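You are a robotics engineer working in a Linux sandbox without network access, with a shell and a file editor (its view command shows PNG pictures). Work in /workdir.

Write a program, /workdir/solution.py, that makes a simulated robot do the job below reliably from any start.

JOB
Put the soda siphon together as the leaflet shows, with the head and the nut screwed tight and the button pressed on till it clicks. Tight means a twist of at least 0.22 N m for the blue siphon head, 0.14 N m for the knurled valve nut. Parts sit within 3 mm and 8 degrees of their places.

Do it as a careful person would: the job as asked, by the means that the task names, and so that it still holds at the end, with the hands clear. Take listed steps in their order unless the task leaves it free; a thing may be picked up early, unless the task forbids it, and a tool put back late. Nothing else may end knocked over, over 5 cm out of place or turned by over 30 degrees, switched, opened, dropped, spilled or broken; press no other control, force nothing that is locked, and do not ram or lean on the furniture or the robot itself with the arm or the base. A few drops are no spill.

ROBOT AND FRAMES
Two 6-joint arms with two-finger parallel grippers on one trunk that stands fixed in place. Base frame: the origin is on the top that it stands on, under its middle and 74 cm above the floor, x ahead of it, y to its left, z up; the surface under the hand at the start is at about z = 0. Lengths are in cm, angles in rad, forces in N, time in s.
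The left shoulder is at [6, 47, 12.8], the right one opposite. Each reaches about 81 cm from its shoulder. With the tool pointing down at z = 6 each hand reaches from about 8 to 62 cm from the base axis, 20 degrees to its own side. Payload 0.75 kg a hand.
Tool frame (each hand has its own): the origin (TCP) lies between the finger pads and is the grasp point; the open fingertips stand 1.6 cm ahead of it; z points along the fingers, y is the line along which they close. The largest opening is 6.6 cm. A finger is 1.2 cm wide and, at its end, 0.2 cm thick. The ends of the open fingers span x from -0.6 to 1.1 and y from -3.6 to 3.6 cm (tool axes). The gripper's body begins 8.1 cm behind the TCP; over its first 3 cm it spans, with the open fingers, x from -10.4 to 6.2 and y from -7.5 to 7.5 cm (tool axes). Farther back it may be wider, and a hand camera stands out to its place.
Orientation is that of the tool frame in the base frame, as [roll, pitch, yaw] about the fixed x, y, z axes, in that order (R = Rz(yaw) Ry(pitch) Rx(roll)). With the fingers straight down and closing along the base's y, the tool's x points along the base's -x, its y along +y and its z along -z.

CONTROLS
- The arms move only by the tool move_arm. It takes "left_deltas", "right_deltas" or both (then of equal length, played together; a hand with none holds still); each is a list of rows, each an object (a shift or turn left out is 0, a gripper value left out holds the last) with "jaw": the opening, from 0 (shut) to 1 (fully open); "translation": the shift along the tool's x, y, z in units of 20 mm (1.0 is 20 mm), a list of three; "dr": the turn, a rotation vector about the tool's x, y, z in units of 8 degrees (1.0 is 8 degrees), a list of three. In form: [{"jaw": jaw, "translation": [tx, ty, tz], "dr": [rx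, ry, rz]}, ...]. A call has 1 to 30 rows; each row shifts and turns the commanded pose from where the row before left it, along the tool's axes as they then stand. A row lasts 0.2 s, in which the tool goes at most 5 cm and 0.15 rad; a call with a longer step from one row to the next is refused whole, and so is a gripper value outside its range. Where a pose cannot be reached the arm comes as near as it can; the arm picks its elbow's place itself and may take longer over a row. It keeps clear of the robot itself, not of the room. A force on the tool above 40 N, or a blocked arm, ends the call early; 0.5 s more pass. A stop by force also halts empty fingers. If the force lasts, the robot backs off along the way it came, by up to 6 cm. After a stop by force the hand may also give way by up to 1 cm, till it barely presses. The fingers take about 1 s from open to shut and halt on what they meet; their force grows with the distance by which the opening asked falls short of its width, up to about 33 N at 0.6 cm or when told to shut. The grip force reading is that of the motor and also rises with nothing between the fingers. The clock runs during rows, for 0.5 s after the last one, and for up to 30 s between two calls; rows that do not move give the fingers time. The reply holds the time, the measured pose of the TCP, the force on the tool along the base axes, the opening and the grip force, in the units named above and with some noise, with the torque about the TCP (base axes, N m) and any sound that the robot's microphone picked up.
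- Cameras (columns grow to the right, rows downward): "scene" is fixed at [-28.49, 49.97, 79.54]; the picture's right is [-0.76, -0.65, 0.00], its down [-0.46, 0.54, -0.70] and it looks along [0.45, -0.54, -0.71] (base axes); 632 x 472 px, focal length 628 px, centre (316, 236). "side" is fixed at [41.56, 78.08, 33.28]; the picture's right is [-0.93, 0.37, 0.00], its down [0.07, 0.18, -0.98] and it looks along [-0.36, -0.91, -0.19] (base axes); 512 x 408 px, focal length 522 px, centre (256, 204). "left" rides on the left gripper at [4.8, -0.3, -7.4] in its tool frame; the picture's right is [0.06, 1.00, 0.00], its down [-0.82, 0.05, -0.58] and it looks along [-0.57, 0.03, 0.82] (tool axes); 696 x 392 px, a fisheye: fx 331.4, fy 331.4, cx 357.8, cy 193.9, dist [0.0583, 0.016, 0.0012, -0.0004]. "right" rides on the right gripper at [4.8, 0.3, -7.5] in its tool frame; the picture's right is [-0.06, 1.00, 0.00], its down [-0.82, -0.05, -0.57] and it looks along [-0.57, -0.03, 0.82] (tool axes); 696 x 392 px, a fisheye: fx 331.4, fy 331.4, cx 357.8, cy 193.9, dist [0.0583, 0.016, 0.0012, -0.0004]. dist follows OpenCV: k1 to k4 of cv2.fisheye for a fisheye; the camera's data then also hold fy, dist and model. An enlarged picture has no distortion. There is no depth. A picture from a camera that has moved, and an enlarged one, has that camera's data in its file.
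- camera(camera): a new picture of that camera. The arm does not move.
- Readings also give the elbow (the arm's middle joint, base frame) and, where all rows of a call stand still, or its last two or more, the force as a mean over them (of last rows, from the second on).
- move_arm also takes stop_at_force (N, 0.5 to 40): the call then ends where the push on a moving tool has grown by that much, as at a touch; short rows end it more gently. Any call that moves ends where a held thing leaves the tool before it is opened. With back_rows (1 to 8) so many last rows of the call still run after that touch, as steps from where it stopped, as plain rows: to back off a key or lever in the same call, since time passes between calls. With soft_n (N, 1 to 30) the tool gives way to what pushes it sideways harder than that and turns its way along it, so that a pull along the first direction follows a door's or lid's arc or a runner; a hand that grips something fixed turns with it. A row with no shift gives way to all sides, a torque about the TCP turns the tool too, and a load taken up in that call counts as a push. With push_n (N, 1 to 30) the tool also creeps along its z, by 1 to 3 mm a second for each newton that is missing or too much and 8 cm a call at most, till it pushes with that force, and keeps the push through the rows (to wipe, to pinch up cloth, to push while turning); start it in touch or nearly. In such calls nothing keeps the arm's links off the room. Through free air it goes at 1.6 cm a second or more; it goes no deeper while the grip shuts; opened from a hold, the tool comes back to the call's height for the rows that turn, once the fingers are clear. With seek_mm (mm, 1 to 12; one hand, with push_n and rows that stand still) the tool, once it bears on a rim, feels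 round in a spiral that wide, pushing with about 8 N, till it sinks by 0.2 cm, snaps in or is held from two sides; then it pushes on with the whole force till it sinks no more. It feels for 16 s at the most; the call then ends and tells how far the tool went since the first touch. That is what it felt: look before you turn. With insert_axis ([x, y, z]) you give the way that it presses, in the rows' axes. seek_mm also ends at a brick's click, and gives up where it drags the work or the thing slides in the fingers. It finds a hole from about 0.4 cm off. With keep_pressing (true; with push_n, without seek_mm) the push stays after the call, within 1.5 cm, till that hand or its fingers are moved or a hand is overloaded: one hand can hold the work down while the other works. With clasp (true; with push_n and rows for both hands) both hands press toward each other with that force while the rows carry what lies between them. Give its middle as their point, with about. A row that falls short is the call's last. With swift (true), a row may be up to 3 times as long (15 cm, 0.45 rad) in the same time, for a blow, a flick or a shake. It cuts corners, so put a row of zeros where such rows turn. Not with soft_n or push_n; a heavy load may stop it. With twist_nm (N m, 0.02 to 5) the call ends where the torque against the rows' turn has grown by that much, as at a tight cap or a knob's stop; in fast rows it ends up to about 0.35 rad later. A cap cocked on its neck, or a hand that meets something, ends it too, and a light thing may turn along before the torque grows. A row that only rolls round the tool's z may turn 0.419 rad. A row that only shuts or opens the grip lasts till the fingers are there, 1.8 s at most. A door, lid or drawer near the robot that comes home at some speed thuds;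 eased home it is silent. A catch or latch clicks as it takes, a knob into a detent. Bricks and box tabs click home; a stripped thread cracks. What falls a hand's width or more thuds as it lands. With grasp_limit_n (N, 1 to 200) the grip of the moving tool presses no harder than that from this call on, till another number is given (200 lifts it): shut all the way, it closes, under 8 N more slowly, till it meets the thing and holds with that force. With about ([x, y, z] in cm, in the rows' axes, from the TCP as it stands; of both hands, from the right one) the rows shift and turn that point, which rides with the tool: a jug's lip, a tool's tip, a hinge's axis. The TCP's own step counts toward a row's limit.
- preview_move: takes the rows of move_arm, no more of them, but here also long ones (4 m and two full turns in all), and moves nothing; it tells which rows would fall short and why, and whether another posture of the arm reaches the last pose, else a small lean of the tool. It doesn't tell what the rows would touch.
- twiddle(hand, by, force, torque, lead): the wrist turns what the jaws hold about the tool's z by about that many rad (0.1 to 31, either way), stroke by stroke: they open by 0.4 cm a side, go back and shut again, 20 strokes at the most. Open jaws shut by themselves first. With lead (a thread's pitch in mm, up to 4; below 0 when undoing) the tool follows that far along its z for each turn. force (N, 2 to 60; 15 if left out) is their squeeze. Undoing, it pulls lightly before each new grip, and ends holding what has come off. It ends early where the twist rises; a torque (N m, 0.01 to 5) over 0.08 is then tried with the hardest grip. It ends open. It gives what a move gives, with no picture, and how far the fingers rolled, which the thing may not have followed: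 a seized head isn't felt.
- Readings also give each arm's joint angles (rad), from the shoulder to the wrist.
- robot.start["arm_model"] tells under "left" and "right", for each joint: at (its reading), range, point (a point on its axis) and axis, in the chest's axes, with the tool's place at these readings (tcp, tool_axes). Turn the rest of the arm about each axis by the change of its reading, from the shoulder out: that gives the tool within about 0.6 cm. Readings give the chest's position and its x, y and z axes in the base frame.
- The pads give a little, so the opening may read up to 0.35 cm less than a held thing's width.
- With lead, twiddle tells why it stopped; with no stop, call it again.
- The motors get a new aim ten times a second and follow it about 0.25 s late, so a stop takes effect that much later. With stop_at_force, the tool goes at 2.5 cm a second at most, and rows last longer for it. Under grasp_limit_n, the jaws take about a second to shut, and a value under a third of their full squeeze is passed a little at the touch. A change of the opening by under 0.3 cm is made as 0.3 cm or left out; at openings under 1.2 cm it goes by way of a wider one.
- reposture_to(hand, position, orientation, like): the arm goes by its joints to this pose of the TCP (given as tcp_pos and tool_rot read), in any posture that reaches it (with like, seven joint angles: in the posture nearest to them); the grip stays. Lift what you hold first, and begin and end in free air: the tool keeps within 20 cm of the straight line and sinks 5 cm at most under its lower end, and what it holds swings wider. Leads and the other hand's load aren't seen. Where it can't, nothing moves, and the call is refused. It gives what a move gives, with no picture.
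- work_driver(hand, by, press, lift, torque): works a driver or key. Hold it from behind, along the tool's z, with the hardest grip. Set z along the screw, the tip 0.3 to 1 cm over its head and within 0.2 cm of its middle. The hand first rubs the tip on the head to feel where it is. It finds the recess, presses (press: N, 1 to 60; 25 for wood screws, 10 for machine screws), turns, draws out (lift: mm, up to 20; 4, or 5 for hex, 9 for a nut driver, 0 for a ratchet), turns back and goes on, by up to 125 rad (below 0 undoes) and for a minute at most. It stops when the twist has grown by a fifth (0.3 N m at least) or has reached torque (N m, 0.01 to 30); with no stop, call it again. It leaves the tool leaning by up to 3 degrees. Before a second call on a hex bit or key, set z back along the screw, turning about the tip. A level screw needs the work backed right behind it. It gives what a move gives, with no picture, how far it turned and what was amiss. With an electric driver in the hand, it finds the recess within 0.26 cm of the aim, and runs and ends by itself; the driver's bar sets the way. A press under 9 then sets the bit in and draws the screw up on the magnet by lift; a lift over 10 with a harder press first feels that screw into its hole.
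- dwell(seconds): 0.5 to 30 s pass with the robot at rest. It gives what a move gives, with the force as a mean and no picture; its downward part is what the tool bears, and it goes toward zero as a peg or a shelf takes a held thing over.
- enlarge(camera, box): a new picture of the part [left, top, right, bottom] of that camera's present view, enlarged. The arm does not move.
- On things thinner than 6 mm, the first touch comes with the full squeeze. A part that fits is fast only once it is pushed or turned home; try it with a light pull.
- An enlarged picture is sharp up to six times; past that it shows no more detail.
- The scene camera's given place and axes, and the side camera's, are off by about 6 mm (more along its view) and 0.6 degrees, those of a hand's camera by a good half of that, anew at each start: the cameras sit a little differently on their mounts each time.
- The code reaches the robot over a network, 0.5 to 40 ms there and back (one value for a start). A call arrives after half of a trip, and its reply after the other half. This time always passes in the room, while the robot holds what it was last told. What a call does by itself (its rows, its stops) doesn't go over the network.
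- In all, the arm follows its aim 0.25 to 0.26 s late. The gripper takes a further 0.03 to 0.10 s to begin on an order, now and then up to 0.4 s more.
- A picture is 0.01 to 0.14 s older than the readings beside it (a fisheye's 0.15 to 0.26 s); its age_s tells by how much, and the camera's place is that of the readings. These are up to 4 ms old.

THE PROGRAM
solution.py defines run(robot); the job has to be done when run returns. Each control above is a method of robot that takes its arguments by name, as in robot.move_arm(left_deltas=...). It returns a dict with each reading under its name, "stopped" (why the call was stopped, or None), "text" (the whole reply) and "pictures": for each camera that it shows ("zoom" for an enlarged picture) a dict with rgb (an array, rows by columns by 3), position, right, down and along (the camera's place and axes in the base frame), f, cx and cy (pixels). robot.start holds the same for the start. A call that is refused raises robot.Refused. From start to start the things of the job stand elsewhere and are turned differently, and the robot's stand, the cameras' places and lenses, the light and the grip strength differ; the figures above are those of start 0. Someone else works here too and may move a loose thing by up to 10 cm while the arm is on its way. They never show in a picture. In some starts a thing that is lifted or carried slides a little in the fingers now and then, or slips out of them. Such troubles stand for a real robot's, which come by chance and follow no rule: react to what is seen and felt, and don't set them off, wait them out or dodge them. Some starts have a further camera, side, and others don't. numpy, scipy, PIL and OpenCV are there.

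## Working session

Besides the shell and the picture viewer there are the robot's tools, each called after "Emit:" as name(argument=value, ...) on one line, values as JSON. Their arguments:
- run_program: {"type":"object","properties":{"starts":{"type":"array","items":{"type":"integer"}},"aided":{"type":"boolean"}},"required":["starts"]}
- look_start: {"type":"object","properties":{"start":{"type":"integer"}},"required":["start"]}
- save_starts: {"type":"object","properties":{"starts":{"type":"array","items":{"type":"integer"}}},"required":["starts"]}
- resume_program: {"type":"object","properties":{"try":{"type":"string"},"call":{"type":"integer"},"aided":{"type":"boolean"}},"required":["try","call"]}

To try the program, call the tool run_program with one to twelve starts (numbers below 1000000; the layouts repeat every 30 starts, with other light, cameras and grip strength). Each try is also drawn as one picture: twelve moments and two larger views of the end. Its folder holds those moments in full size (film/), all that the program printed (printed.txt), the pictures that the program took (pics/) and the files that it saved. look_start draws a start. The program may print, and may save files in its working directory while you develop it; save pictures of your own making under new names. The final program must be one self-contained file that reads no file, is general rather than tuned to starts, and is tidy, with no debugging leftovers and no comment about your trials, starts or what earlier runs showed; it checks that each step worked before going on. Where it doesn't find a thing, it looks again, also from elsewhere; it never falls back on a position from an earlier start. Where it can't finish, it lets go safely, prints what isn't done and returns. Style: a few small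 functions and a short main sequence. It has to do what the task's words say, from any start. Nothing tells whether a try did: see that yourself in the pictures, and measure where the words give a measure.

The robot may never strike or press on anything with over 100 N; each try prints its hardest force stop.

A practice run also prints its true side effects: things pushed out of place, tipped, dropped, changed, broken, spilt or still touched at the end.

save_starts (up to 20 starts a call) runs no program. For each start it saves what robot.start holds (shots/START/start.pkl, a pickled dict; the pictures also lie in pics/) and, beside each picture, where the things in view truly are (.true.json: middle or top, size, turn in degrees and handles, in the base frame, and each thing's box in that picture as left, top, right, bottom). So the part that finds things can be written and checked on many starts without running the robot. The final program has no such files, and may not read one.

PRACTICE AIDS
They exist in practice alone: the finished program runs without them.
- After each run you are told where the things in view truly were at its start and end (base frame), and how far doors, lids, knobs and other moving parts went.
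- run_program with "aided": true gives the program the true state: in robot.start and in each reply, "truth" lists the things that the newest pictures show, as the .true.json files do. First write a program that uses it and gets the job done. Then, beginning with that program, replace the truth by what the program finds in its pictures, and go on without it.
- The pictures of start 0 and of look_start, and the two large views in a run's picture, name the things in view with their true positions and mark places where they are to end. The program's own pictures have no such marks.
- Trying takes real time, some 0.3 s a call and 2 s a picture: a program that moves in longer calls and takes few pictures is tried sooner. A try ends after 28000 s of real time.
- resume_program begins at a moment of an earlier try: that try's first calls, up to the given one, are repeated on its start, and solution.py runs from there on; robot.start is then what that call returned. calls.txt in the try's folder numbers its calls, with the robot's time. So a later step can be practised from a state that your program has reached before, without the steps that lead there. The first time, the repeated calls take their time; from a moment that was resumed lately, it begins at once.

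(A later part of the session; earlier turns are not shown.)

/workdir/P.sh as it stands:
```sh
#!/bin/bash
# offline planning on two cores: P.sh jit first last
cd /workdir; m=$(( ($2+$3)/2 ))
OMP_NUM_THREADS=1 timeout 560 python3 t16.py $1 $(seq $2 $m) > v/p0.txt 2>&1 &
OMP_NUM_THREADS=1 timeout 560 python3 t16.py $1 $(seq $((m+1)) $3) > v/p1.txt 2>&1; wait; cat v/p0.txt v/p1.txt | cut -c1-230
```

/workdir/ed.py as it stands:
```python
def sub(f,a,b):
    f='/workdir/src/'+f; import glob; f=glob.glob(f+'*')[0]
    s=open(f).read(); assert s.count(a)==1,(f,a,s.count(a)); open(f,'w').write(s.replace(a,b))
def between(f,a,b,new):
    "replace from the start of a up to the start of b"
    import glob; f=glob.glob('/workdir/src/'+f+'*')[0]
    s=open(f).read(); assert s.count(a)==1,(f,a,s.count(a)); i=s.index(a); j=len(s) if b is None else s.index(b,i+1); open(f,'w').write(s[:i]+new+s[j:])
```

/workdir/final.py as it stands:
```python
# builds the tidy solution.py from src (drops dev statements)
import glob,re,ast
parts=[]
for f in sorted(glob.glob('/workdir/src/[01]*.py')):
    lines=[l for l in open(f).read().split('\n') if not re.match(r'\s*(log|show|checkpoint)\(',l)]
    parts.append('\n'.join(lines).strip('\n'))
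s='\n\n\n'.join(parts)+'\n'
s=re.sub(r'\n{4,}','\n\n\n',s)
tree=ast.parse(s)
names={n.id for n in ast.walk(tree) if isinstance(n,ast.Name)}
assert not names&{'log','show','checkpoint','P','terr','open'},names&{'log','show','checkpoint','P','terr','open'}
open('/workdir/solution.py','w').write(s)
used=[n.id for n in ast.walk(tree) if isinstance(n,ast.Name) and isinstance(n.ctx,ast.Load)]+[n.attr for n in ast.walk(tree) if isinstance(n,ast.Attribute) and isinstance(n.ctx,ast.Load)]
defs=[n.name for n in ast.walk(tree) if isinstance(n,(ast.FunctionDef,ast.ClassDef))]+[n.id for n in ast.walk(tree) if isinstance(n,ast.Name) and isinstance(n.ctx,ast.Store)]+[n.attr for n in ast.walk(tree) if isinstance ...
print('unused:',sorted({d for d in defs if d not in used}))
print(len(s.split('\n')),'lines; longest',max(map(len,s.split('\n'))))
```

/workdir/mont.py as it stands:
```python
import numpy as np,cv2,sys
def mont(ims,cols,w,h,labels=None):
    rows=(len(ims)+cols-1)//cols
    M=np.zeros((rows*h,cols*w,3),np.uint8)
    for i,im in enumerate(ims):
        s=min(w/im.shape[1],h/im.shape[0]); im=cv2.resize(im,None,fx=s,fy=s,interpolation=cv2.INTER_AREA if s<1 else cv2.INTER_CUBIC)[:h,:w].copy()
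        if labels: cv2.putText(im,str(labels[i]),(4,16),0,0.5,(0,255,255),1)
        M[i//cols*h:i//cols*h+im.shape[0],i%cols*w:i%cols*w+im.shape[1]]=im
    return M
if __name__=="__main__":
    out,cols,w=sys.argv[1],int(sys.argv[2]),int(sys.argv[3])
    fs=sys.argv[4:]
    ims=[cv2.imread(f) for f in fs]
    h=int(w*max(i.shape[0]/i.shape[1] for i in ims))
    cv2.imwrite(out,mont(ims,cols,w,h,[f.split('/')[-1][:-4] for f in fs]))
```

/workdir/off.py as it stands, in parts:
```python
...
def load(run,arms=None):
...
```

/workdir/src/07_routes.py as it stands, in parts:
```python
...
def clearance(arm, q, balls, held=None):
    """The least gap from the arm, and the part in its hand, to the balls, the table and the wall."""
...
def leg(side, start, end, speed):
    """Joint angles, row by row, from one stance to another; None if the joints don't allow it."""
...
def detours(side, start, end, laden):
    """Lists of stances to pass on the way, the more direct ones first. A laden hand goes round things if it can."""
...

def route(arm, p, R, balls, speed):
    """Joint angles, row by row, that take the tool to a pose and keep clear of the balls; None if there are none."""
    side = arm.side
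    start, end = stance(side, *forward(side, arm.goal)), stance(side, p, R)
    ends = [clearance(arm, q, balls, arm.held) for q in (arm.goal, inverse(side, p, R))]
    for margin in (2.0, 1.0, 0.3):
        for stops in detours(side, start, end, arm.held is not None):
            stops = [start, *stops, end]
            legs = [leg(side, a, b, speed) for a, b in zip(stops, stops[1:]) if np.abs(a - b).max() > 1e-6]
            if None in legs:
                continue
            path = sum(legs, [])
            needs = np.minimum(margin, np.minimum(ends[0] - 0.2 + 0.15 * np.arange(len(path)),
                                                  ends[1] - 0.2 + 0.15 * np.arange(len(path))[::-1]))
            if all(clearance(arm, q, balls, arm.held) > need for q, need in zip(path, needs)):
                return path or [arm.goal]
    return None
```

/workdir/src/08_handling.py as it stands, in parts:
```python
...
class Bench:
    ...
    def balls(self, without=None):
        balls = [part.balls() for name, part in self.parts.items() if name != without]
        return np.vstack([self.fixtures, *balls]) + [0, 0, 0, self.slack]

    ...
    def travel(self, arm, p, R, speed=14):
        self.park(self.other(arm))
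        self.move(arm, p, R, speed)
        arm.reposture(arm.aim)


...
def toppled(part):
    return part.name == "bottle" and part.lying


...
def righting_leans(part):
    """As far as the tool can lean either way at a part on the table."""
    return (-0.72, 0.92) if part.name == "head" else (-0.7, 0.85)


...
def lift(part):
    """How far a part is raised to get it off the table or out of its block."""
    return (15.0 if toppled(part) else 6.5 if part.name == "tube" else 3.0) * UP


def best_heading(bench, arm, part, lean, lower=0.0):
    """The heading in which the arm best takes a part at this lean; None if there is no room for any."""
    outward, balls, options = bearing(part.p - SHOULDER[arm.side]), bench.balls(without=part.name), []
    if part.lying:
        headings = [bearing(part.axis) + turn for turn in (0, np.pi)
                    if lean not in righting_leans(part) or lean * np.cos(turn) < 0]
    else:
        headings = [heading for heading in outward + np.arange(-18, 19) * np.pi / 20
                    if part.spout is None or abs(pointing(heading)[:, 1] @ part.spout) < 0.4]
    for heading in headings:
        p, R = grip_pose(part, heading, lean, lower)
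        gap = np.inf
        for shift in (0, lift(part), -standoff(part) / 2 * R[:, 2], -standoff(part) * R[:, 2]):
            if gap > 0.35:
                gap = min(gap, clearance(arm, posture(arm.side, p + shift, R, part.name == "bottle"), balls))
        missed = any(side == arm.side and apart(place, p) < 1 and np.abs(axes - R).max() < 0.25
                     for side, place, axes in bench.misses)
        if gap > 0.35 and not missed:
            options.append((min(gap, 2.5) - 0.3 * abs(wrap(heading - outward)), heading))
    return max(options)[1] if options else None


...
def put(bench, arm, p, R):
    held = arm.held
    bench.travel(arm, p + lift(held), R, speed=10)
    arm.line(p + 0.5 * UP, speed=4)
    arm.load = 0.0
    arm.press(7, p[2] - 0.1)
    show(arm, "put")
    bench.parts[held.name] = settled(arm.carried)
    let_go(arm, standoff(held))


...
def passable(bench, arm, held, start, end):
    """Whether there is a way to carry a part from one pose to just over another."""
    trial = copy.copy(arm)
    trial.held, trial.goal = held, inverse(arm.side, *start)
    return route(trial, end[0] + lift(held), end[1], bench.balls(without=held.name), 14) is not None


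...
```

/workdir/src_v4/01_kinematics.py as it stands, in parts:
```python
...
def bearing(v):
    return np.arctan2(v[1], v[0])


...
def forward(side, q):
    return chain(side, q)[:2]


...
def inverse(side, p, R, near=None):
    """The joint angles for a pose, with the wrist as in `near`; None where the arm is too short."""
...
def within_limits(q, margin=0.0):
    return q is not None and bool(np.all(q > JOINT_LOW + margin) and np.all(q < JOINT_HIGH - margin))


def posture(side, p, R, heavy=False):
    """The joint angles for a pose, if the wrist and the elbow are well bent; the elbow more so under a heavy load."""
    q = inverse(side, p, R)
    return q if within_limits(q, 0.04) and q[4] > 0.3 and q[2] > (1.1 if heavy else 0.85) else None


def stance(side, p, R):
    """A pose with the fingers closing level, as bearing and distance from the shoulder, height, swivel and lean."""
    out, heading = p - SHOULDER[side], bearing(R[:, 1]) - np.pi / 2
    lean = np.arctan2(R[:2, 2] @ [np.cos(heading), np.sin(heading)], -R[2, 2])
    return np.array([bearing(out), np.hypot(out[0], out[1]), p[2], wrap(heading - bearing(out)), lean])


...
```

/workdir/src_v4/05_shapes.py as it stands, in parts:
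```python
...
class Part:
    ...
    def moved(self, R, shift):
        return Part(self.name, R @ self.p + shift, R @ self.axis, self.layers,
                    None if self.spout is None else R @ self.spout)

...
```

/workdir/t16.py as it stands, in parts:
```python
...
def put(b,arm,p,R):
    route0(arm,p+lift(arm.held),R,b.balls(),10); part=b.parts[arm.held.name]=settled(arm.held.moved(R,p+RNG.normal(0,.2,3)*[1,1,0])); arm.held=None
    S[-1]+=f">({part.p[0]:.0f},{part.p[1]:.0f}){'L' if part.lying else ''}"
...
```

```bash
cd /workdir; python3 - <<'E'
from ed import *
sub('08','''    bench.travel(arm, p + lift(held), R, speed=10)''','''    bench.travel(arm, p + lift(held.moved(R, p)), R, speed=10)''')
sub('08','''    return route(trial, end[0] + lift(held), end[1], bench.balls(without=held.name), 14) is not None''',
'''    p, R = end
    return route(trial, p + lift(held.moved(R, p)), R, bench.balls(without=held.name), 14) is not None''')
sub('08','''        headings = [bearing(part.axis) + turn for turn in (0, np.pi)
                    if lean not in righting_leans(part) or lean * np.cos(turn) < 0]''',
'''        footward = lean in righting_leans(part) or toppled(part)
        headings = [bearing(part.axis) + turn for turn in (0, np.pi) if not footward or lean * np.cos(turn) <= 0]''')
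sub('01','''def posture(side, p, R, heavy=False):
    """The joint angles for a pose, if the wrist and the elbow are well bent; the elbow more so under a heavy load."""
    q = inverse(side, p, R)
    return q if within_limits(q, 0.04) and q[4] > 0.3 and q[2] > (1.1 if heavy else 0.85) else None''',
'''def least_bend(heavy):
    """How far the elbow stays bent: in a straighter arm, the joints' friction reads as a large force."""
    return 1.1 if heavy else 0.85


def posture(side, p, R, heavy=False):
    """The joint angles for a pose, if the wrist and the elbow are well bent."""
    q = inverse(side, p, R)
    return q if within_limits(q, 0.04) and q[4] > 0.3 and q[2] > least_bend(heavy) else None''')
between('07','def route(arm',None,'''def route(arm, p, R, balls, speed):
    """Joint angles, row by row, that take the tool to a pose and keep clear of the balls; None if there are none."""
    side, last = arm.side, inverse(arm.side, p, R)
    if last is None:
        return None
    start, end = stance(side, *forward(side, arm.goal)), stance(side, p, R)
    ends = [clearance(arm, q, balls, arm.held) for q in (arm.goal, last)]
    bend = min(least_bend(arm.held is not None and arm.held.name == "bottle"), arm.goal[2], last[2]) - 0.05
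    for margin, straightest in ((2.0, bend), (1.0, bend), (0.3, bend - 0.3)):
        for stops in detours(side, start, end, arm.held is not None):
            stops = [start, *stops, end]
            legs = [leg(side, a, b, speed) for a, b in zip(stops, stops[1:]) if np.abs(a - b).max() > 1e-6]
            if None in legs:
                continue
            path = sum(legs, [])
            needs = np.minimum(margin, np.minimum(ends[0] - 0.2 + 0.15 * np.arange(len(path)),
                                                  ends[1] - 0.2 + 0.15 * np.arange(len(path))[::-1]))
            if all(q[2] > straightest and clearance(arm, q, balls, arm.held) > need for q, need in zip(path, needs)):
                return path or [arm.goal]
    return None
''')
E
time ./P.sh 0 0 29
```

```text
0 bott:M0.0>(14,13) head:H0.0>(13,-3)L head:M-0.7>(14,-1) nut:H0.0>(11,-3) butt:H0.0>(11,-3) | 6s
1 bott:M0.0>(15,14) head:M0.3>(-1,17)L head:M-0.7>(1,18) nut:H0.0>(13,-0) | 9s
2 bott:M0.0>(20,-19) seal:M0.6>(8,-10) head:M-0.7>(17,-2) nut:H0.0>(14,0) butt:H0.0>(14,0) | 5s
3 bott:M0.3>(7,17) head:H0.0>(13,-2)L head:M-0.7>(16,2) nut:H0.0>(14,-0) butt:H0.0>(14,0) | 3s
4 bott:M0.0>(26,26) !0.4seal head:H-0.7!0.6>(16,-1) nut:H0.3>(12,0) butt:H0.0>(14,0) | 5s
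5 bott:H0.0>(28,7) bott:M0.6>(28,-27) head:H-0.7>(20,-1) butt:H0.0>(14,0) | 3s
6 bott:M0.0>(8,18) head:H0.3>(24,-8)L head:M-0.7>(26,5) butt:H0.0>(13,0) | 3s
7 bott:M0.0>(6,16) seal:M0.3>(28,16) head:H0.0>(13,-2)L head:M-0.7>(16,2) nut:H0.0>(12,0) butt:H0.0>(14,0) | 4s
8 bott:M0.0>(8,18) head:H0.0>(22,1)L head:H-0.7>(20,-2) nut:M0.3>(26,4) !0.6button | 3s
9 bott:M0.0>(7,16) !0.5seal head:M0.0>(24,17)L head:H0.9>(24,-2) | 6s
10 bott:M0.6>(27,33) head:H0.0>(13,3)L head:H-0.7>(15,1) butt:H0.0>(14,-0) | 5s
11 bott:M0.6>(6,17) !0.5seal head:H-0.3>(11,-3)L head:M0.9>(14,-0) butt:H0.0>(14,-0) | 3s
12 head:M0.0>(22,11)L head:M0.9>(20,8) nut:H0.0>(14,0) butt:H0.0>(14,-0) | 5s
13 bott:M0.0>(28,-22) head:H0.0>(13,1)L head:M-0.7>(16,-2) nut:H0.0>(13,0) butt:H0.0>(14,-0) | 3s
14 bott:M0.3>(7,16) seal:M0.3>(28,30) head:H-0.7>(16,-0) nut:H0.0>(14,-0) butt:H0.0>(12,-0) | 4s
15 bott:M0.0>(2,20) !0.4seal head:H0.0>(11,-1)L head:H-0.7>(14,-2) | 3s
16 bott:M0.0>(2,19) !0.6seal head:H0.9>(16,-1) nut:H0.3>(12,0) butt:H0.0>(13,-0) | 3s
17 bott:M0.0>(7,15) head:H-0.7>(16,-0) nut:H-0.3>(13,-0) butt:H0.0>(14,0) | 3s
18 bott:M0.0>(20,-23) head:H-0.7>(16,0) butt:H0.0>(13,-0) | 2s
19 bott:M0.0>(2,17) seal:M-0.3>(11,6) head:H0.9>(16,-1) nut:H0.3>(13,-0) butt:H-0.3>(12,-0) | 4s
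20 bott:M0.0>(7,15) head:H0.0>(14,-3)L head:M0.9>(16,2) butt:H0.0>(12,-0) | 3s
21 bott:M0.0>(2,18) head:H-0.7>(16,-0) !0.6button | 2s
22 bott:H0.6>(14,-10) bott:M0.0>(18,-20) head:H0.0>(15,-3)L head:H-0.7>(16,0) nut:H-0.3>(14,-0) butt:H0.0>(14,-0) | 4s
23 bott:H0.6 FAIL no way to [10.96 11.48 32.41] | 3s
24 bott:M0.0>(8,18) head:H0.9>(13,-0) | 3s
25 bott:M0.0>(2,16) seal:M0.3!0.7>(16,17) head:M0.0>(23,5)L head:M0.9>(22,4) nut:M-0.6>(13,8) | 13s
26 bott:M0.0>(2,18) head:H0.7!0.1>(15,-4)L head:M-0.7>(20,2) butt:H0.0>(13,-0) | 4s
27 bott:H0.6>(8,12) bott:M0.0>(7,14) seal:M-0.6>(17,6) head:M-0.7>(17,2) nut:H0.0>(14,-0) butt:H0.0>(14,-0) | 9s
28 bott:H0.3>(12,5) bott:M0.0>(2,20) !0.6seal head:H0.9>(13,0) nut:H0.0>(13,-0) | 5s
29 bott:M0.6>(2,17) head:H-0.7>(16,-1) nut:H0.0>(13,1) butt:H0.0>(14,0) | 4s
real	1m9.203s
user	2m12.086s
sys	0m0.404s
```

```bash
cd /workdir; sed -i 's/p+lift(arm.held),R/p+lift(arm.held.moved(R,p)),R/' t16.py; grep -n "lift(\|toppled(" src/*.py | cut -c1-170; ./P.sh 0 22 23; time ./P.sh 2 0 59 | grep -E "FAIL|Error|[0-9]{2,}s$"
```

```text
src/08_handling.py:139:def toppled(part):
src/08_handling.py:145:    if toppled(part):
src/08_handling.py:283:def lift(part):
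src/08_handling.py:285:    return (15.0 if toppled(part) else 6.5 if part.name == "tube" else 3.0) * UP
src/08_handling.py:292:        footward = lean in righting_leans(part) or toppled(part)
src/08_handling.py:300:        for shift in (0, lift(part), -standoff(part) / 2 * R[:, 2], -standoff(part) * R[:, 2]):
src/08_handling.py:316:    if toppled(part):
src/08_handling.py:330:    arm.squeeze = 12 if part.name == "seal" or toppled(part) else 200
src/08_handling.py:362:    arm.line(p + lift(part), speed=4)
src/08_handling.py:363:    if toppled(part):  # the light grip has let it swing
src/08_handling.py:389:    bench.travel(arm, p + lift(held.moved(R, p)), R, speed=10)
src/08_handling.py:405:    if part.tilt < 0.5 or toppled(part):
src/08_handling.py:453:    rightable = part.lying and part.name not in IN_BLOCK and not toppled(part)
src/08_handling.py:492:    return route(trial, p + lift(held.moved(R, p)), R, bench.balls(without=held.name), 14) is not None
src/08_handling.py:519:                if cost < best[0] and passable(bench, arm, held, (pose[0] + lift(part), pose[1]), (p, R)):
22 bott:H0.6>(14,-10) bott:M0.0>(18,-20) head:H0.0>(15,-3)L head:H-0.7>(16,0) nut:H-0.3>(14,-0) butt:H0.0>(14,-0) | 4s
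23 bott:H0.6>(11,12) bott:M0.0>(6,17) head:H0.9>(14,1) !0.8button | 5s
1 bott:M0.0>(16,13) head:M0.3>(-0,18)L head:M-0.7>(1,18) nut:M0.3>(26,5) | 10s
12 bott:M0.0>(9,15) seal:M-0.3>(17,5) head:M0.0>(19,7)L head:H0.9>(14,-1) nut:H0.0>(17,0) butt:M0.3>(17,2) | 13s
25 bott:M0.0>(2,16) seal:M0.6>(17,18) head:M0.0>(23,5)L head:M0.9>(25,5) nut:M-0.3!0.8>(14,9) butt:M0.3>(13,3) | 17s
39 bott:M0.0>(7,16) !0.8seal head:M0.0>(26,20)L head:M-0.7>(13,4) | 13s
55 bott:M0.0>(14,18) seal:M-0.6>(2,19) head:M0.0>(23,5)L head:M0.9>(24,5) pin:M0.6>(28,18) FAIL no way to [7.59 8.36 7.1 ] | 12s
57 bott:H0.6>(8,12) bott:M0.0>(6,13) bott:M0.0>(7,14) seal:M-0.6>(28,30) head:M0.0>(16,5)L head:H-0.7>(16,-0) nut:H0.0>(14,0) butt:H0.0>(14,0) | 12s
real	2m34.826s
user	4m52.450s
sys	0m0.597s
```

```bash
cd /workdir; export OMP_NUM_THREADS=1; (timeout 550 python3 t39.py bottle lie 0 29 > /tmp/a1.txt 2>&1 &  timeout 550 python3 t39.py bottle lie 30 59 > /tmp/a2.txt 2>&1; wait); cat /tmp/a1.txt /tmp/a2.txt | grep -E "FAIL|Error"; cat /tmp/a1.txt /tmp/a2.txt | wc -l
```

```text
2 drop(26,-8) 39 FAIL neither arm has room to move the bottle | 0s
11 drop(26,-2) 30 FAIL neither arm has room to move the bottle | 0s
21 drop(1,27) 94 FAIL neither arm has room to move the bottle | 0s
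22 drop(-5,24) 40 FAIL neither arm has room to move the bottle | 0s
31 drop(8,29) -16 FAIL neither arm has room to move the bottle | 0s
38 drop(19,8) -40 FAIL neither arm has room to move the bottle | 0s
43 drop(24,-7) 18 FAIL neither arm has room to move the bottle | 0s
44 drop(34,-3) 73 FAIL neither arm has room to move the bottle | 0s
60
```

```bash
cd /workdir; python3 final.py; rm -rf src_v5; cp -r src src_v5; cp solution.py final_v5.py; grep -nE "SQ|log\(|show\(|checkpoint" solution.py
```

```text
unused: ['_', '__init__', 'run']
1884 lines; longest 122
461:    logs = np.log(rgb.astype(np.float32) + 8)
473:    shade = np.log(rgb.sum(axis=-1, dtype=np.float32) + 10)
703:        image = cv2.GaussianBlur(np.log(view.rgb.astype(np.float32) + 25), (0, 0), 1.3)
```

Emit:
run_program(starts=[113,114,115,116,117,118,119,120,121,122,123,124])

```text
start 113: the program ran to its end; ended at 960 s after 599 calls; force stops 1, the hardest at 40 N; side effects: none; picture: runs/043_start113/film.png
truly, at the start (base frame, cm): steel siphon bottle middle [20.8, -16.0, 8.8], turned -142.0 degrees; dip tube middle [21.0, 32.2, 9.2], turned -90.0 degrees; red neck seal middle [31.8, 20.5, 0.5], turned 54.0 degrees; brass valve pin middle [21.0, 25.8, 6.4], turned -90.0 degrees; blue siphon head middle [2.1, -31.5, 1.6], turned -117.0 degrees; knurled valve nut middle [22.3, 3.0, 0.9], turned -141.0 degrees; red thumb button middle [11.4, -6.1, 0.8], turned 163.0 degrees
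truly, at the end (base frame, cm): steel siphon bottle middle [5.2, 17.8, 8.8], turned 168.0 degrees; dip tube middle [5.1, 17.8, 10.3], turned -159.0 degrees; brass valve pin middle [5.2, 17.8, 22.5], turned -111.0 degrees; blue siphon head middle [6.7, 18.6, 19.3], turned 27.0 degrees; knurled valve nut middle [5.2, 17.8, 22.3], turned -34.0 degrees; red thumb button middle [5.2, 17.8, 24.7], turned 179.0 degrees; leaflet middle [46.8, 12.4, 13.3], turned -89.0 degrees
the bottle is no longer where it was
the left arm was stopped: stopped in row 2 (left hand): the force on the tool passed its limit at 40 N (the readings are from after the stop); the commanded pose is now the measured one
The siphon is put together.

start 114: the program ran to its end; ended at 851 s after 532 calls; force stops 0; side effects: none; picture: runs/043_start114/film.png
truly, at the start (base frame, cm): steel siphon bottle middle [13.4, 14.6, 8.8], turned 127.0 degrees; dip tube middle [21.0, 32.2, 9.2], turned -90.0 degrees; red neck seal middle [24.5, 15.1, 0.5], turned -39.0 degrees; brass valve pin middle [21.0, 25.8, 6.4], turned -90.0 degrees; blue siphon head middle [10.8, -17.0, 1.6], turned -72.0 degrees; knurled valve nut middle [19.3, -6.0, 0.9], turned -78.0 degrees; red thumb button middle [24.4, 2.0, 0.8], turned 141.0 degrees; leaflet middle [47.3, 14.2, 13.3], turned -93.0 degrees
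truly, at the end (base frame, cm): steel siphon bottle middle [6.2, 20.4, 8.8], turned 66.0 degrees; dip tube middle [6.2, 20.3, 10.3], turned -170.0 degrees; red neck seal middle [6.3, 20.4, 18.3], turned -102.0 degrees; brass valve pin middle [6.2, 20.3, 22.5], turned -169.0 degrees; blue siphon head middle [7.9, 20.1, 19.3], turned -9.0 degrees; knurled valve nut middle [6.2, 20.4, 22.3], turned 44.0 degrees; red thumb button middle [6.2, 20.3, 24.7], turned 128.0 degrees; leaflet middle [47.3, 14.2, 13.3], turned -93.0 degrees
the button is no longer where it was
The siphon is put together.

start 115: the program ran to its end; ended at 980 s after 600 calls; force stops 0; side effects: none; picture: runs/043_start115/film.png
truly, at the start (base frame, cm): steel siphon bottle middle [29.3, 31.5, 8.8], turned -5.0 degrees; dip tube middle [21.0, 32.2, 9.2], turned -90.0 degrees; red neck seal middle [5.8, 30.8, 0.5], turned -61.0 degrees; brass valve pin middle [21.0, 25.8, 6.4], turned -90.0 degrees; blue siphon head middle [22.2, 7.0, 1.6], turned -113.0 degrees; knurled valve nut middle [7.7, 8.5, 0.9], turned -4.0 degrees; red thumb button middle [11.1, -2.2, 0.8], turned 62.0 degrees; leaflet middle [46.4, 0.5, 13.3], turned -98.0 degrees
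truly, at the end (base frame, cm): steel siphon bottle middle [1.7, 17.1, 8.8], turned -107.0 degrees; dip tube middle [1.6, 17.1, 10.3], turned -145.0 degrees; red neck seal middle [1.7, 17.2, 18.3], turned 46.0 degrees; brass valve pin middle [1.7, 17.1, 22.5], turned -121.0 degrees; blue siphon head middle [3.3, 17.8, 19.3], turned 22.0 degrees; knurled valve nut middle [1.7, 17.1, 22.3], turned 36.0 degrees; red thumb button middle [1.7, 17.1, 24.7], turned 35.0 degrees
The siphon is put together.

start 116: the program ran to its end; ended at 376 s after 237 calls; force stops 0; side effects: none; picture: runs/043_start116/film.png
truly, at the start (base frame, cm): steel siphon bottle middle [7.3, 24.6, 8.8], turned -90.0 degrees; dip tube middle [21.0, 22.2, 9.2], turned -90.0 degrees; red neck seal middle [23.1, 3.9, 0.5], turned -39.0 degrees; brass valve pin middle [21.0, 15.8, 6.4], turned -90.0 degrees; blue siphon head middle [8.9, -32.7, 1.6], turned -92.0 degrees; knurled valve nut middle [11.7, 8.4, 0.9], turned -72.0 degrees; red thumb button middle [8.5, -13.3, 0.8], turned 82.0 degrees; leaflet middle [45.1, -16.2, 13.3], turned -79.0 degrees
truly, at the end (base frame, cm): steel siphon bottle middle [3.1, 18.1, 8.8], turned -98.0 degrees; dip tube middle [3.1, 18.2, 10.3], turned -105.0 degrees; red neck seal middle [3.1, 18.3, 18.4], turned -45.0 degrees; brass valve pin middle [21.0, 15.8, 6.4], turned -90.0 degrees; blue siphon head middle [8.9, -32.7, 1.6], turned -92.0 degrees; knurled valve nut middle [11.7, 8.4, 0.9], turned -72.0 degrees; red thumb button middle [8.5, -13.3, 0.8], turned 82.0 degrees; leaflet middle [45.1, -16.2, 13.3], turned -79.0 degrees
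neither arm has room to move the head
neither arm has room to move the head
neither arm has room to move the head
neither arm has room to move the head
neither arm has room to move the head
neither arm has room to move the head
neither arm has room to move the head
neither arm has room to move the head
Not done: head, pin, nut, button

start 117: the program ran to its end; ended at 1014 s after 614 calls; force stops 0; side effects: none; picture: runs/043_start117/film.png
truly, at the start (base frame, cm): steel siphon bottle middle [31.8, -33.9, 8.8], turned -171.0 degrees; dip tube middle [21.0, 22.2, 9.2], turned -90.0 degrees; red neck seal middle [3.9, 22.5, 0.5], turned 14.0 degrees; brass valve pin middle [21.0, 15.8, 6.4], turned -90.0 degrees; blue siphon head middle [20.1, -7.3, 1.6], turned -175.0 degrees; knurled valve nut middle [7.5, -9.2, 0.9], turned -69.0 degrees; red thumb button middle [19.7, -20.8, 0.8], turned -177.0 degrees
truly, at the end (base frame, cm): steel siphon bottle middle [5.6, 14.4, 8.8], turned -124.0 degrees; dip tube middle [5.5, 14.4, 10.3], turned -113.0 degrees; red neck seal middle [5.5, 14.4, 18.3], turned 100.0 degrees; brass valve pin middle [5.6, 14.4, 22.5], turned -135.0 degrees; blue siphon head middle [7.1, 15.3, 19.3], turned 32.0 degrees; knurled valve nut middle [5.6, 14.4, 22.3], turned 62.0 degrees; red thumb button middle [5.6, 14.4, 24.7], turned -167.0 degrees; leaflet middle [47.9, -3.7, 13.3], turned -94.0 degrees
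The siphon is put together.

start 118: the program ran to its end; ended at 1121 s after 694 calls; force stops 6, the hardest at 48 N; side effects: none; picture: runs/043_start118/film.png
truly, at the start (base frame, cm): steel siphon bottle middle [1.0, -15.4, 8.8], turned 158.0 degrees; dip tube middle [21.0, 32.2, 9.2], turned -90.0 degrees; red neck seal middle [10.5, 12.7, 0.5], turned -107.0 degrees; brass valve pin middle [21.0, 25.8, 6.4], turned -90.0 degrees; blue siphon head middle [27.2, 4.2, 1.6], turned 55.0 degrees; knurled valve nut middle [12.1, -8.4, 0.9], turned 156.0 degrees; red thumb button middle [18.0, -7.0, 0.8], turned 110.0 degrees
truly, at the end (base frame, cm): steel siphon bottle middle [1.2, 19.8, 8.8], turned 35.0 degrees; dip tube middle [1.2, 19.7, 10.3], turned -114.0 degrees; red neck seal middle [13.5, 2.4, 1.4], turned -126.0 degrees; blue siphon head middle [2.2, 21.2, 19.3], turned 55.0 degrees; knurled valve nut middle [1.2, 19.8, 22.3], turned 151.0 degrees; red thumb button middle [1.2, 19.7, 24.7], turned 111.0 degrees; leaflet middle [48.4, 4.7, 13.3], turned -84.0 degrees
the left arm was stopped: stopped in row 1 (left hand): the force on the tool passed its limit at 40 N (the readings are from after the stop); the commanded pose is now the measured one
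the left arm was stopped: stopped in row 2 (left hand): the force on the tool passed its limit at 48 N (the readings are from after the stop); the commanded pose is now the measured one
the left arm was stopped: stopped in row 2 (left hand): the force on the tool passed its limit at 47 N (the readings are from after the stop); the commanded pose is now the measured one
the left arm was stopped: stopped in row 2 (left hand): the force on the tool passed its limit at 44 N (the readings are from after the stop); the commanded pose is now the measured one
the left arm was stopped: stopped in row 2 (left hand): the force on the tool passed its limit at 44 N (the readings are from after the stop); the commanded pose is now the measured one
the left arm was stopped: stopped in row 2 (left hand): the force on the tool passed its limit at 40 N (the readings are from after the stop); the commanded pose is now the measured one
The siphon is put together.

start 119: the program ran to its end; ended at 980 s after 597 calls; force stops 0; side effects: none; picture: runs/043_start119/film.png
truly, at the start (base frame, cm): steel siphon bottle middle [10.2, -11.6, 8.8], turned 164.0 degrees; dip tube middle [16.0, 22.2, 9.2], turned -90.0 degrees; red neck seal middle [11.5, -1.7, 0.5], turned -146.0 degrees; brass valve pin middle [16.0, 15.8, 6.4], turned -90.0 degrees; blue siphon head middle [16.1, -29.5, 1.6], turned 175.0 degrees; knurled valve nut middle [-5.1, -24.1, 0.9], turned 78.0 degrees; red thumb button middle [24.0, -13.4, 0.8], turned -89.0 degrees
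truly, at the end (base frame, cm): steel siphon bottle middle [1.7, 19.6, 8.8], turned 110.0 degrees; dip tube middle [1.7, 19.7, 10.3], turned -138.0 degrees; red neck seal middle [1.7, 19.7, 18.3], turned 146.0 degrees; brass valve pin middle [1.7, 19.6, 22.5], turned -152.0 degrees; blue siphon head middle [3.4, 19.2, 19.3], turned -15.0 degrees; knurled valve nut middle [1.7, 19.6, 22.3], turned 83.0 degrees; red thumb button middle [1.7, 19.6, 24.7], turned -82.0 degrees; leaflet middle [40.4, -3.4, 13.3], turned -88.0 degrees
The siphon is put together.

start 120: the program ran to its end; ended at 1034 s after 624 calls; force stops 0; side effects: none; picture: runs/043_start120/film.png
truly, at the start (base frame, cm): steel siphon bottle middle [12.4, 6.0, 8.8], turned -92.0 degrees; dip tube middle [21.0, 32.2, 9.2], turned -90.0 degrees; red neck seal middle [7.1, 22.2, 0.5], turned -30.0 degrees; brass valve pin middle [21.0, 25.8, 6.4], turned -90.0 degrees; blue siphon head middle [19.4, -5.2, 1.6], turned 176.0 degrees; knurled valve nut middle [5.4, -13.4, 0.9], turned 58.0 degrees; red thumb button middle [19.3, -25.5, 0.8], turned 66.0 degrees; leaflet middle [42.5, 9.4, 13.3], turned -88.0 degrees
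truly, at the end (base frame, cm): steel siphon bottle middle [11.6, 16.5, 8.8], turned -172.0 degrees; dip tube middle [11.6, 16.6, 10.3], turned -175.0 degrees; red neck seal middle [11.7, 16.6, 18.3], turned 30.0 degrees; brass valve pin middle [11.6, 16.5, 22.5], turned 141.0 degrees; blue siphon head middle [13.4, 16.6, 19.3], turned 1.0 degrees; knurled valve nut middle [11.6, 16.5, 22.3], turned 119.0 degrees; red thumb button middle [11.6, 16.5, 24.7], turned 90.0 degrees; leaflet middle [42.5, 9.4, 13.3], turned -88.0 degrees
the button is no longer where it was
The siphon is put together.

start 121: the program ran to its end; ended at 1213 s after 751 calls; force stops 0; side effects: none; picture: runs/043_start121/film.png
truly, at the start (base frame, cm): steel siphon bottle middle [9.1, 28.7, 8.8], turned 86.0 degrees; dip tube middle [21.0, 32.2, 9.2], turned -90.0 degrees; red neck seal middle [30.4, 10.8, 0.5], turned -162.0 degrees; brass valve pin middle [21.0, 25.8, 6.4], turned -90.0 degrees; blue siphon head middle [4.8, 15.0, 1.6], turned 31.0 degrees; knurled valve nut middle [18.3, -6.8, 0.9], turned -116.0 degrees; red thumb button middle [12.5, -7.3, 0.8], turned -86.0 degrees
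truly, at the end (base frame, cm): steel siphon bottle middle [13.8, 14.3, 8.8], turned 46.0 degrees; dip tube middle [13.8, 14.2, 10.3], turned -119.0 degrees; red neck seal middle [13.8, 14.3, 18.3], turned -82.0 degrees; brass valve pin middle [13.8, 14.3, 22.5], turned 174.0 degrees; blue siphon head middle [12.1, 13.8, 19.3], turned -164.0 degrees; knurled valve nut middle [13.8, 14.3, 22.3], turned -84.0 degrees; red thumb button middle [13.8, 14.3, 24.7], turned -56.0 degrees
the bottle has been moved
the head is no longer where it was
The siphon is put together.

start 122: the program ran to its end; ended at 1009 s after 611 calls; force stops 0; side effects: none; picture: runs/043_start122/film.png
truly, at the start (base frame, cm): steel siphon bottle middle [13.7, -2.3, 8.8], turned -41.0 degrees; dip tube middle [4.0, -27.2, 9.2], turned 90.0 degrees; red neck seal middle [3.2, -7.7, 0.5], turned -156.0 degrees; brass valve pin middle [4.0, -20.8, 6.4], turned 90.0 degrees; blue siphon head middle [20.0, 10.2, 1.6], turned 9.0 degrees; knurled valve nut middle [19.3, 20.6, 0.9], turned 25.0 degrees; red thumb button middle [26.8, 20.7, 0.8], turned -82.0 degrees
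truly, at the end (base frame, cm): steel siphon bottle middle [22.9, -19.3, 8.8], turned -100.0 degrees; dip tube middle [22.9, -19.4, 10.3], turned 21.0 degrees; red neck seal middle [22.8, -19.4, 18.3], turned -106.0 degrees; brass valve pin middle [22.9, -19.3, 22.5], turned 47.0 degrees; blue siphon head middle [24.4, -20.2, 19.3], turned -30.0 degrees; knurled valve nut middle [22.9, -19.3, 22.3], turned 117.0 degrees; red thumb button middle [22.9, -19.3, 24.7], turned -73.0 degrees
The siphon is put together.

start 123: the program ran to its end; ended at 1023 s after 630 calls; force stops 0; side effects: none; picture: runs/043_start123/film.png
truly, at the start (base frame, cm): steel siphon bottle middle [28.8, -1.1, 8.8], turned 11.0 degrees; dip tube middle [21.0, 22.2, 9.2], turned -90.0 degrees; red neck seal middle [15.3, -1.7, 0.5], turned -81.0 degrees; brass valve pin middle [21.0, 15.8, 6.4], turned -90.0 degrees; blue siphon head middle [1.1, -15.7, 1.6], turned -147.0 degrees; knurled valve nut middle [23.5, -37.7, 0.9], turned 35.0 degrees; red thumb button middle [17.2, -32.4, 0.8], turned -147.0 degrees; leaflet middle [48.2, -5.9, 13.3], turned -83.0 degrees
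truly, at the end (base frame, cm): steel siphon bottle middle [5.4, 18.5, 8.8], turned -83.0 degrees; dip tube middle [5.3, 18.4, 10.3], turned -157.0 degrees; red neck seal middle [5.4, 18.5, 18.3], turned -128.0 degrees; brass valve pin middle [5.4, 18.5, 22.5], turned -143.0 degrees; blue siphon head middle [7.1, 18.2, 19.3], turned -9.0 degrees; knurled valve nut middle [5.4, 18.5, 22.3], turned -121.0 degrees; red thumb button middle [5.4, 18.5, 24.7], turned -107.0 degrees; leaflet middle [48.2, -5.9, 13.3], turned -83.0 degrees
The siphon is put together.

start 124: the program ran to its end; ended at 938 s after 559 calls; force stops 0; side effects: none; picture: runs/043_start124/film.png
truly, at the start (base frame, cm): steel siphon bottle middle [25.4, 13.7, 8.8], turned -96.0 degrees; dip tube middle [16.0, 22.2, 9.2], turned -90.0 degrees; red neck seal middle [3.7, 9.8, 0.5], turned -59.0 degrees; brass valve pin middle [16.0, 15.8, 6.4], turned -90.0 degrees; blue siphon head middle [8.2, -27.7, 1.6], turned 131.0 degrees; knurled valve nut middle [-1.8, -32.0, 0.9], turned 92.0 degrees; red thumb button middle [19.3, -15.8, 0.8], turned 110.0 degrees; leaflet middle [43.5, 5.8, 13.3], turned -88.0 degrees
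truly, at the end (base frame, cm): steel siphon bottle middle [22.9, 26.4, 8.8], turned -138.0 degrees; dip tube middle [22.9, 26.4, 10.3], turned -117.0 degrees; red neck seal middle [22.9, 26.4, 18.3], turned 174.0 degrees; brass valve pin middle [22.9, 26.3, 22.5], turned 8.0 degrees; blue siphon head middle [24.6, 26.9, 19.3], turned 17.0 degrees; knurled valve nut middle [22.9, 26.4, 22.3], turned 55.0 degrees; red thumb button middle [22.9, 26.3, 24.7], turned -175.0 degrees; leaflet middle [43.5, 5.8, 13.3], turned -88.0 degrees
The siphon is put together.
```

```bash
cd /workdir; ls runs/043_start118 runs/043_start118/pics | head -30; grep -n "force\b.*limit\|stopped" runs/043_start118/calls.txt | cut -c1-200 | head; sed -n 1,5p runs/043_start118/calls.txt | cut -c1-300; wc -l runs/043_start118/calls.txt
```

```text
runs/043_start118:
calls.txt
film
film.png
pics
printed.txt
solution.py

runs/043_start118/pics:
000_left.json
000_left.png
000_right.json
000_right.png
000_scene.json
000_scene.png
000_side.json
000_side.png
010_left.json
010_left.png
014_left.json
014_left.png
018_left.json
018_left.png
022_left.json
022_left.png
026_left.json
026_left.png
029_left.json
029_left.png
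033_left.json
1 0.8 s reposture_to
2 3.1 s move_arm
3 3.8 s reposture_to
4 6.9 s move_arm
5 13.4 s move_arm
694 runs/043_start118/calls.txt
```

View /workdir/runs/043_start118/film.png

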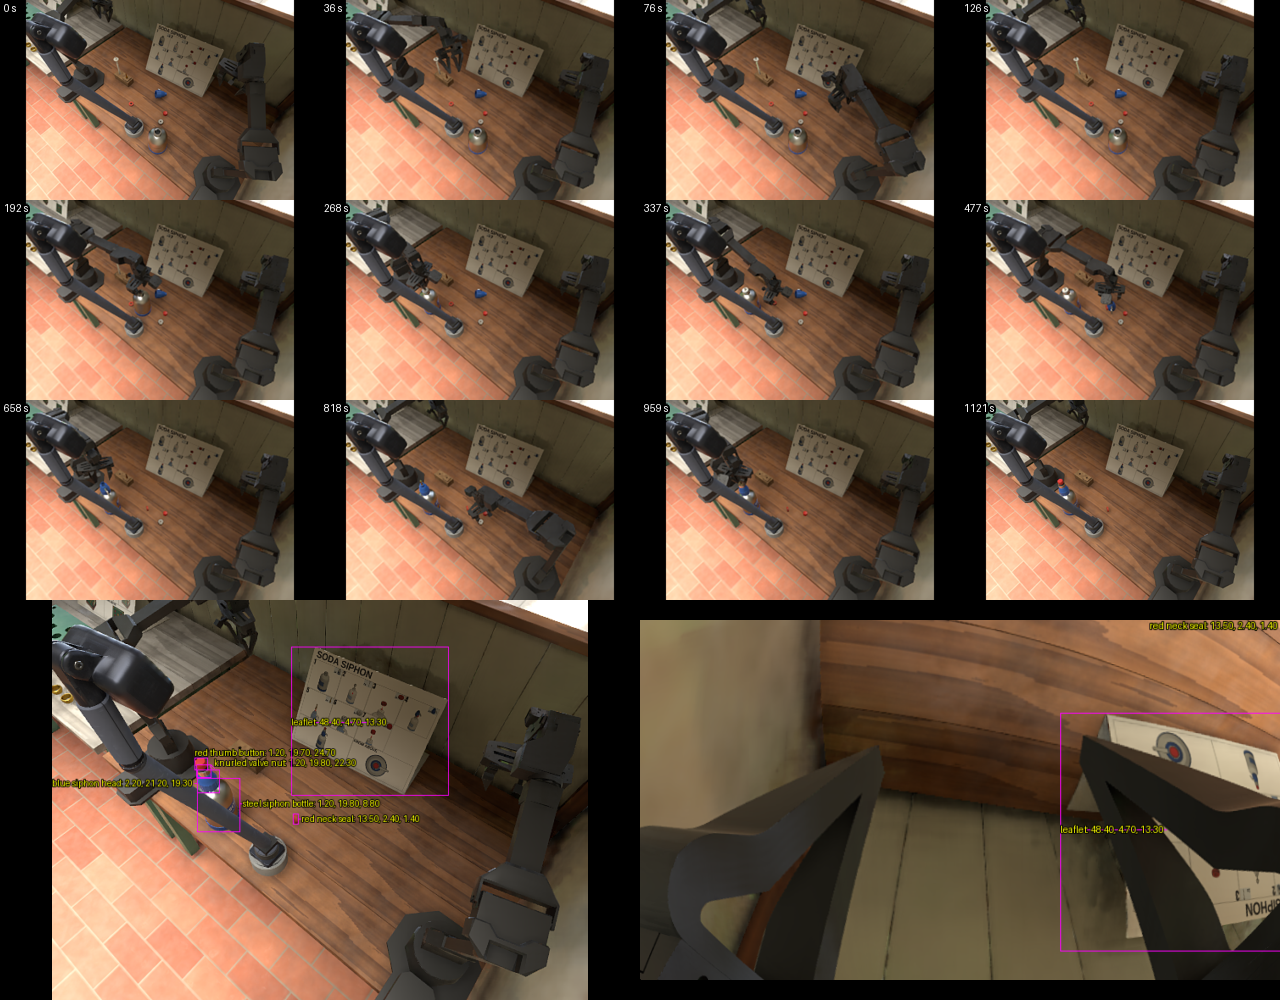

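```bash
cd /workdir; ls runs/043_start118/pics | grep png | tr '\n' ' ' | cut -c1-1800; echo; sed -n '150,290p' runs/043_start118/calls.txt | awk '{printf "%s:%s:%s  ", $1,$2,substr($4,1,4)}'; echo; cat runs/043_start118/pics/200*.json 2>/dev/null | head -30
```

```text
000_left.png 000_right.png 000_scene.png 000_side.png 010_left.png 014_left.png 018_left.png 022_left.png 026_left.png 029_left.png 033_left.png 037_left.png 045_right.png 049_right.png 053_right.png 057_right.png 061_right.png 064_right.png 068_right.png 072_right.png 080_left.png 081_zoom.png 086_right.png 087_zoom.png 091_zoom.png 094_zoom.png 113_left.png 114_zoom.png 117_zoom.png 121_zoom.png 140_left.png 141_zoom.png 144_left.png 145_zoom.png 148_zoom.png 151_zoom.png 159_zoom.png 160_zoom.png 183_zoom.png 202_left.png 203_zoom.png 206_zoom.png 209_zoom.png 229_left.png 230_zoom.png 233_zoom.png 237_zoom.png 246_zoom.png 247_zoom.png 262_zoom.png 280_left.png 281_zoom.png 286_zoom.png 289_zoom.png 306_left.png 307_zoom.png 311_zoom.png 314_zoom.png 326_left.png 327_zoom.png 331_zoom.png 334_zoom.png 340_left.png 341_zoom.png 344_zoom.png 348_zoom.png 354_left.png 355_zoom.png 358_zoom.png 361_zoom.png 369_left.png 370_zoom.png 373_zoom.png 376_zoom.png 382_left.png 383_zoom.png 387_zoom.png 390_zoom.png 400_zoom.png 401_zoom.png 431_zoom.png 448_zoom.png 466_zoom.png 485_zoom.png 499_zoom.png 514_left.png 515_zoom.png 518_zoom.png 522_zoom.png 531_zoom.png 532_zoom.png 554_right.png 555_zoom.png 558_zoom.png 561_zoom.png 578_left.png 579_zoom.png 583_zoom.png 586_zoom.png 592_left.png 593_zoom.png 596_zoom.png 599_zoom.png 605_zoom.png 606_zoom.png 637_zoom.png 654_zoom.png 670_zoom.png 685_zoom.png 703_right.png 704_zoom.png 709_zoom.png 712_zoom.png 720_zoom.png 721_zoom.png 735_zoom.png 

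150:261.8:move  151:263.5:move  152:264.4:move  153:265.1:repo  154:265.1:enla  155:267.2:move  156:268.1:move  157:269.0:move  158:269.9:move  159:270.8:move  160:271.7:move  161:272.6:move  162:273.6:move  163:274.5:move  164:275.4:move  165:276.3:move  166:277.0:move  167:278.7:move  168:280.6:move  169:287.0:move  170:287.7:repo  171:287.7:came  172:287.8:enla  173:296.6:move  174:297.3:repo  175:297.3:enla  176:299.3:move  177:300.0:move  178:300.0:enla  179:302.2:move  180:303.1:move  181:304.1:move  182:308.2:move  183:310.6:move  184:311.5:move  185:312.2:repo  186:314.1:move  187:315.1:move  188:316.0:move  189:316.9:move  190:317.8:move  191:319.1:move  192:321.0:move  193:322.9:move  194:326.7:move  195:327.4:repo  196:327.4:came  197:327.4:enla  198:334.1:move  199:334.8:repo  200:334.8:enla  201:336.8:move  202:337.5:move  203:337.5:enla  204:339.8:move  205:340.7:move  206:341.6:move  207:346.9:move  208:348.8:move  209:354.0:move  210:354.7:repo  211:354.7:enla  212:355.1:enla  213:357.6:move  214:358.5:move  215:359.4:move  216:360.3:move  217:361.2:move  218:362.2:move  219:363.1:move  220:364.0:move  221:364.9:move  222:366.1:move  223:367.9:move  224:369.6:move  225:370.5:move  226:371.2:repo  227:371.2:enla  228:373.1:move  229:374.0:move  230:374.9:move  231:375.8:move  232:376.7:move  233:377.6:move  234:378.6:move  235:379.5:move  236:380.4:move  237:381.3:move  238:382.2:move  239:382.9:move  240:384.6:move  241:386.5:move  242:391.1:move  243:391.8:repo  244:391.8:came  245:391.8:enla  246:400.6:move  247:405.7:move  248:406.4:repo  249:406.4:enla  250:408.7:move  251:409.4:move  252:409.4:enla  253:412.1:move  254:413.8:move  255:415.8:move  256:422.4:move  257:423.3:move  258:424.0:repo  259:425.9:move  260:426.9:move  261:427.8:move  262:428.5:move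  263:430.0:move  264:432.4:move  265:437.6:move  266:442.5:move  267:443.2:repo  268:443.2:came  269:443.2:enla  270:449.5:move  271:450.2:repo  272:450.2:enla  273:452.4:move  274:453.2:move  275:453.2:enla  276:455.8:move  277:456.8:move  278:457.7:move  279:458.6:move  280:460.2:move  281:461.5:move  282:463.0:move  283:463.9:move  284:466.4:move  285:469.0:move  286:469.7:repo  287:469.7:came  288:469.7:enla  289:476.9:move  290:477.6:repo  
```

```bash
cd /workdir/runs/043_start118/pics; python3 ../../../mont.py ../../../v/m.png 4 330 183_zoom.png 203_zoom.png 206_zoom.png 209_zoom.png 230_zoom.png 233_zoom.png 237_zoom.png 246_zoom.png 247_zoom.png 262_zoom.png 400_zoom.png 401_zoom.png; sed -n '130,150p' ../calls.txt | tr '\n' ';'
```

```text
130 240.4 s reposture_to;131 240.4 s enlarge;132 241.0 s enlarge;133 242.2 s move_arm;134 243.1 s move_arm;135 244.0 s move_arm;136 244.9 s move_arm;137 245.9 s move_arm;138 246.8 s move_arm;139 247.7 s move_arm;140 248.6 s move_arm;141 249.5 s move_arm;142 250.4 s move_arm;143 254.4 s move_arm;144 255.3 s move_arm;145 256.2 s move_arm;146 257.1 s move_arm;147 258.0 s move_arm;148 258.9 s move_arm;149 259.6 s move_arm;150 261.8 s move_arm;
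```

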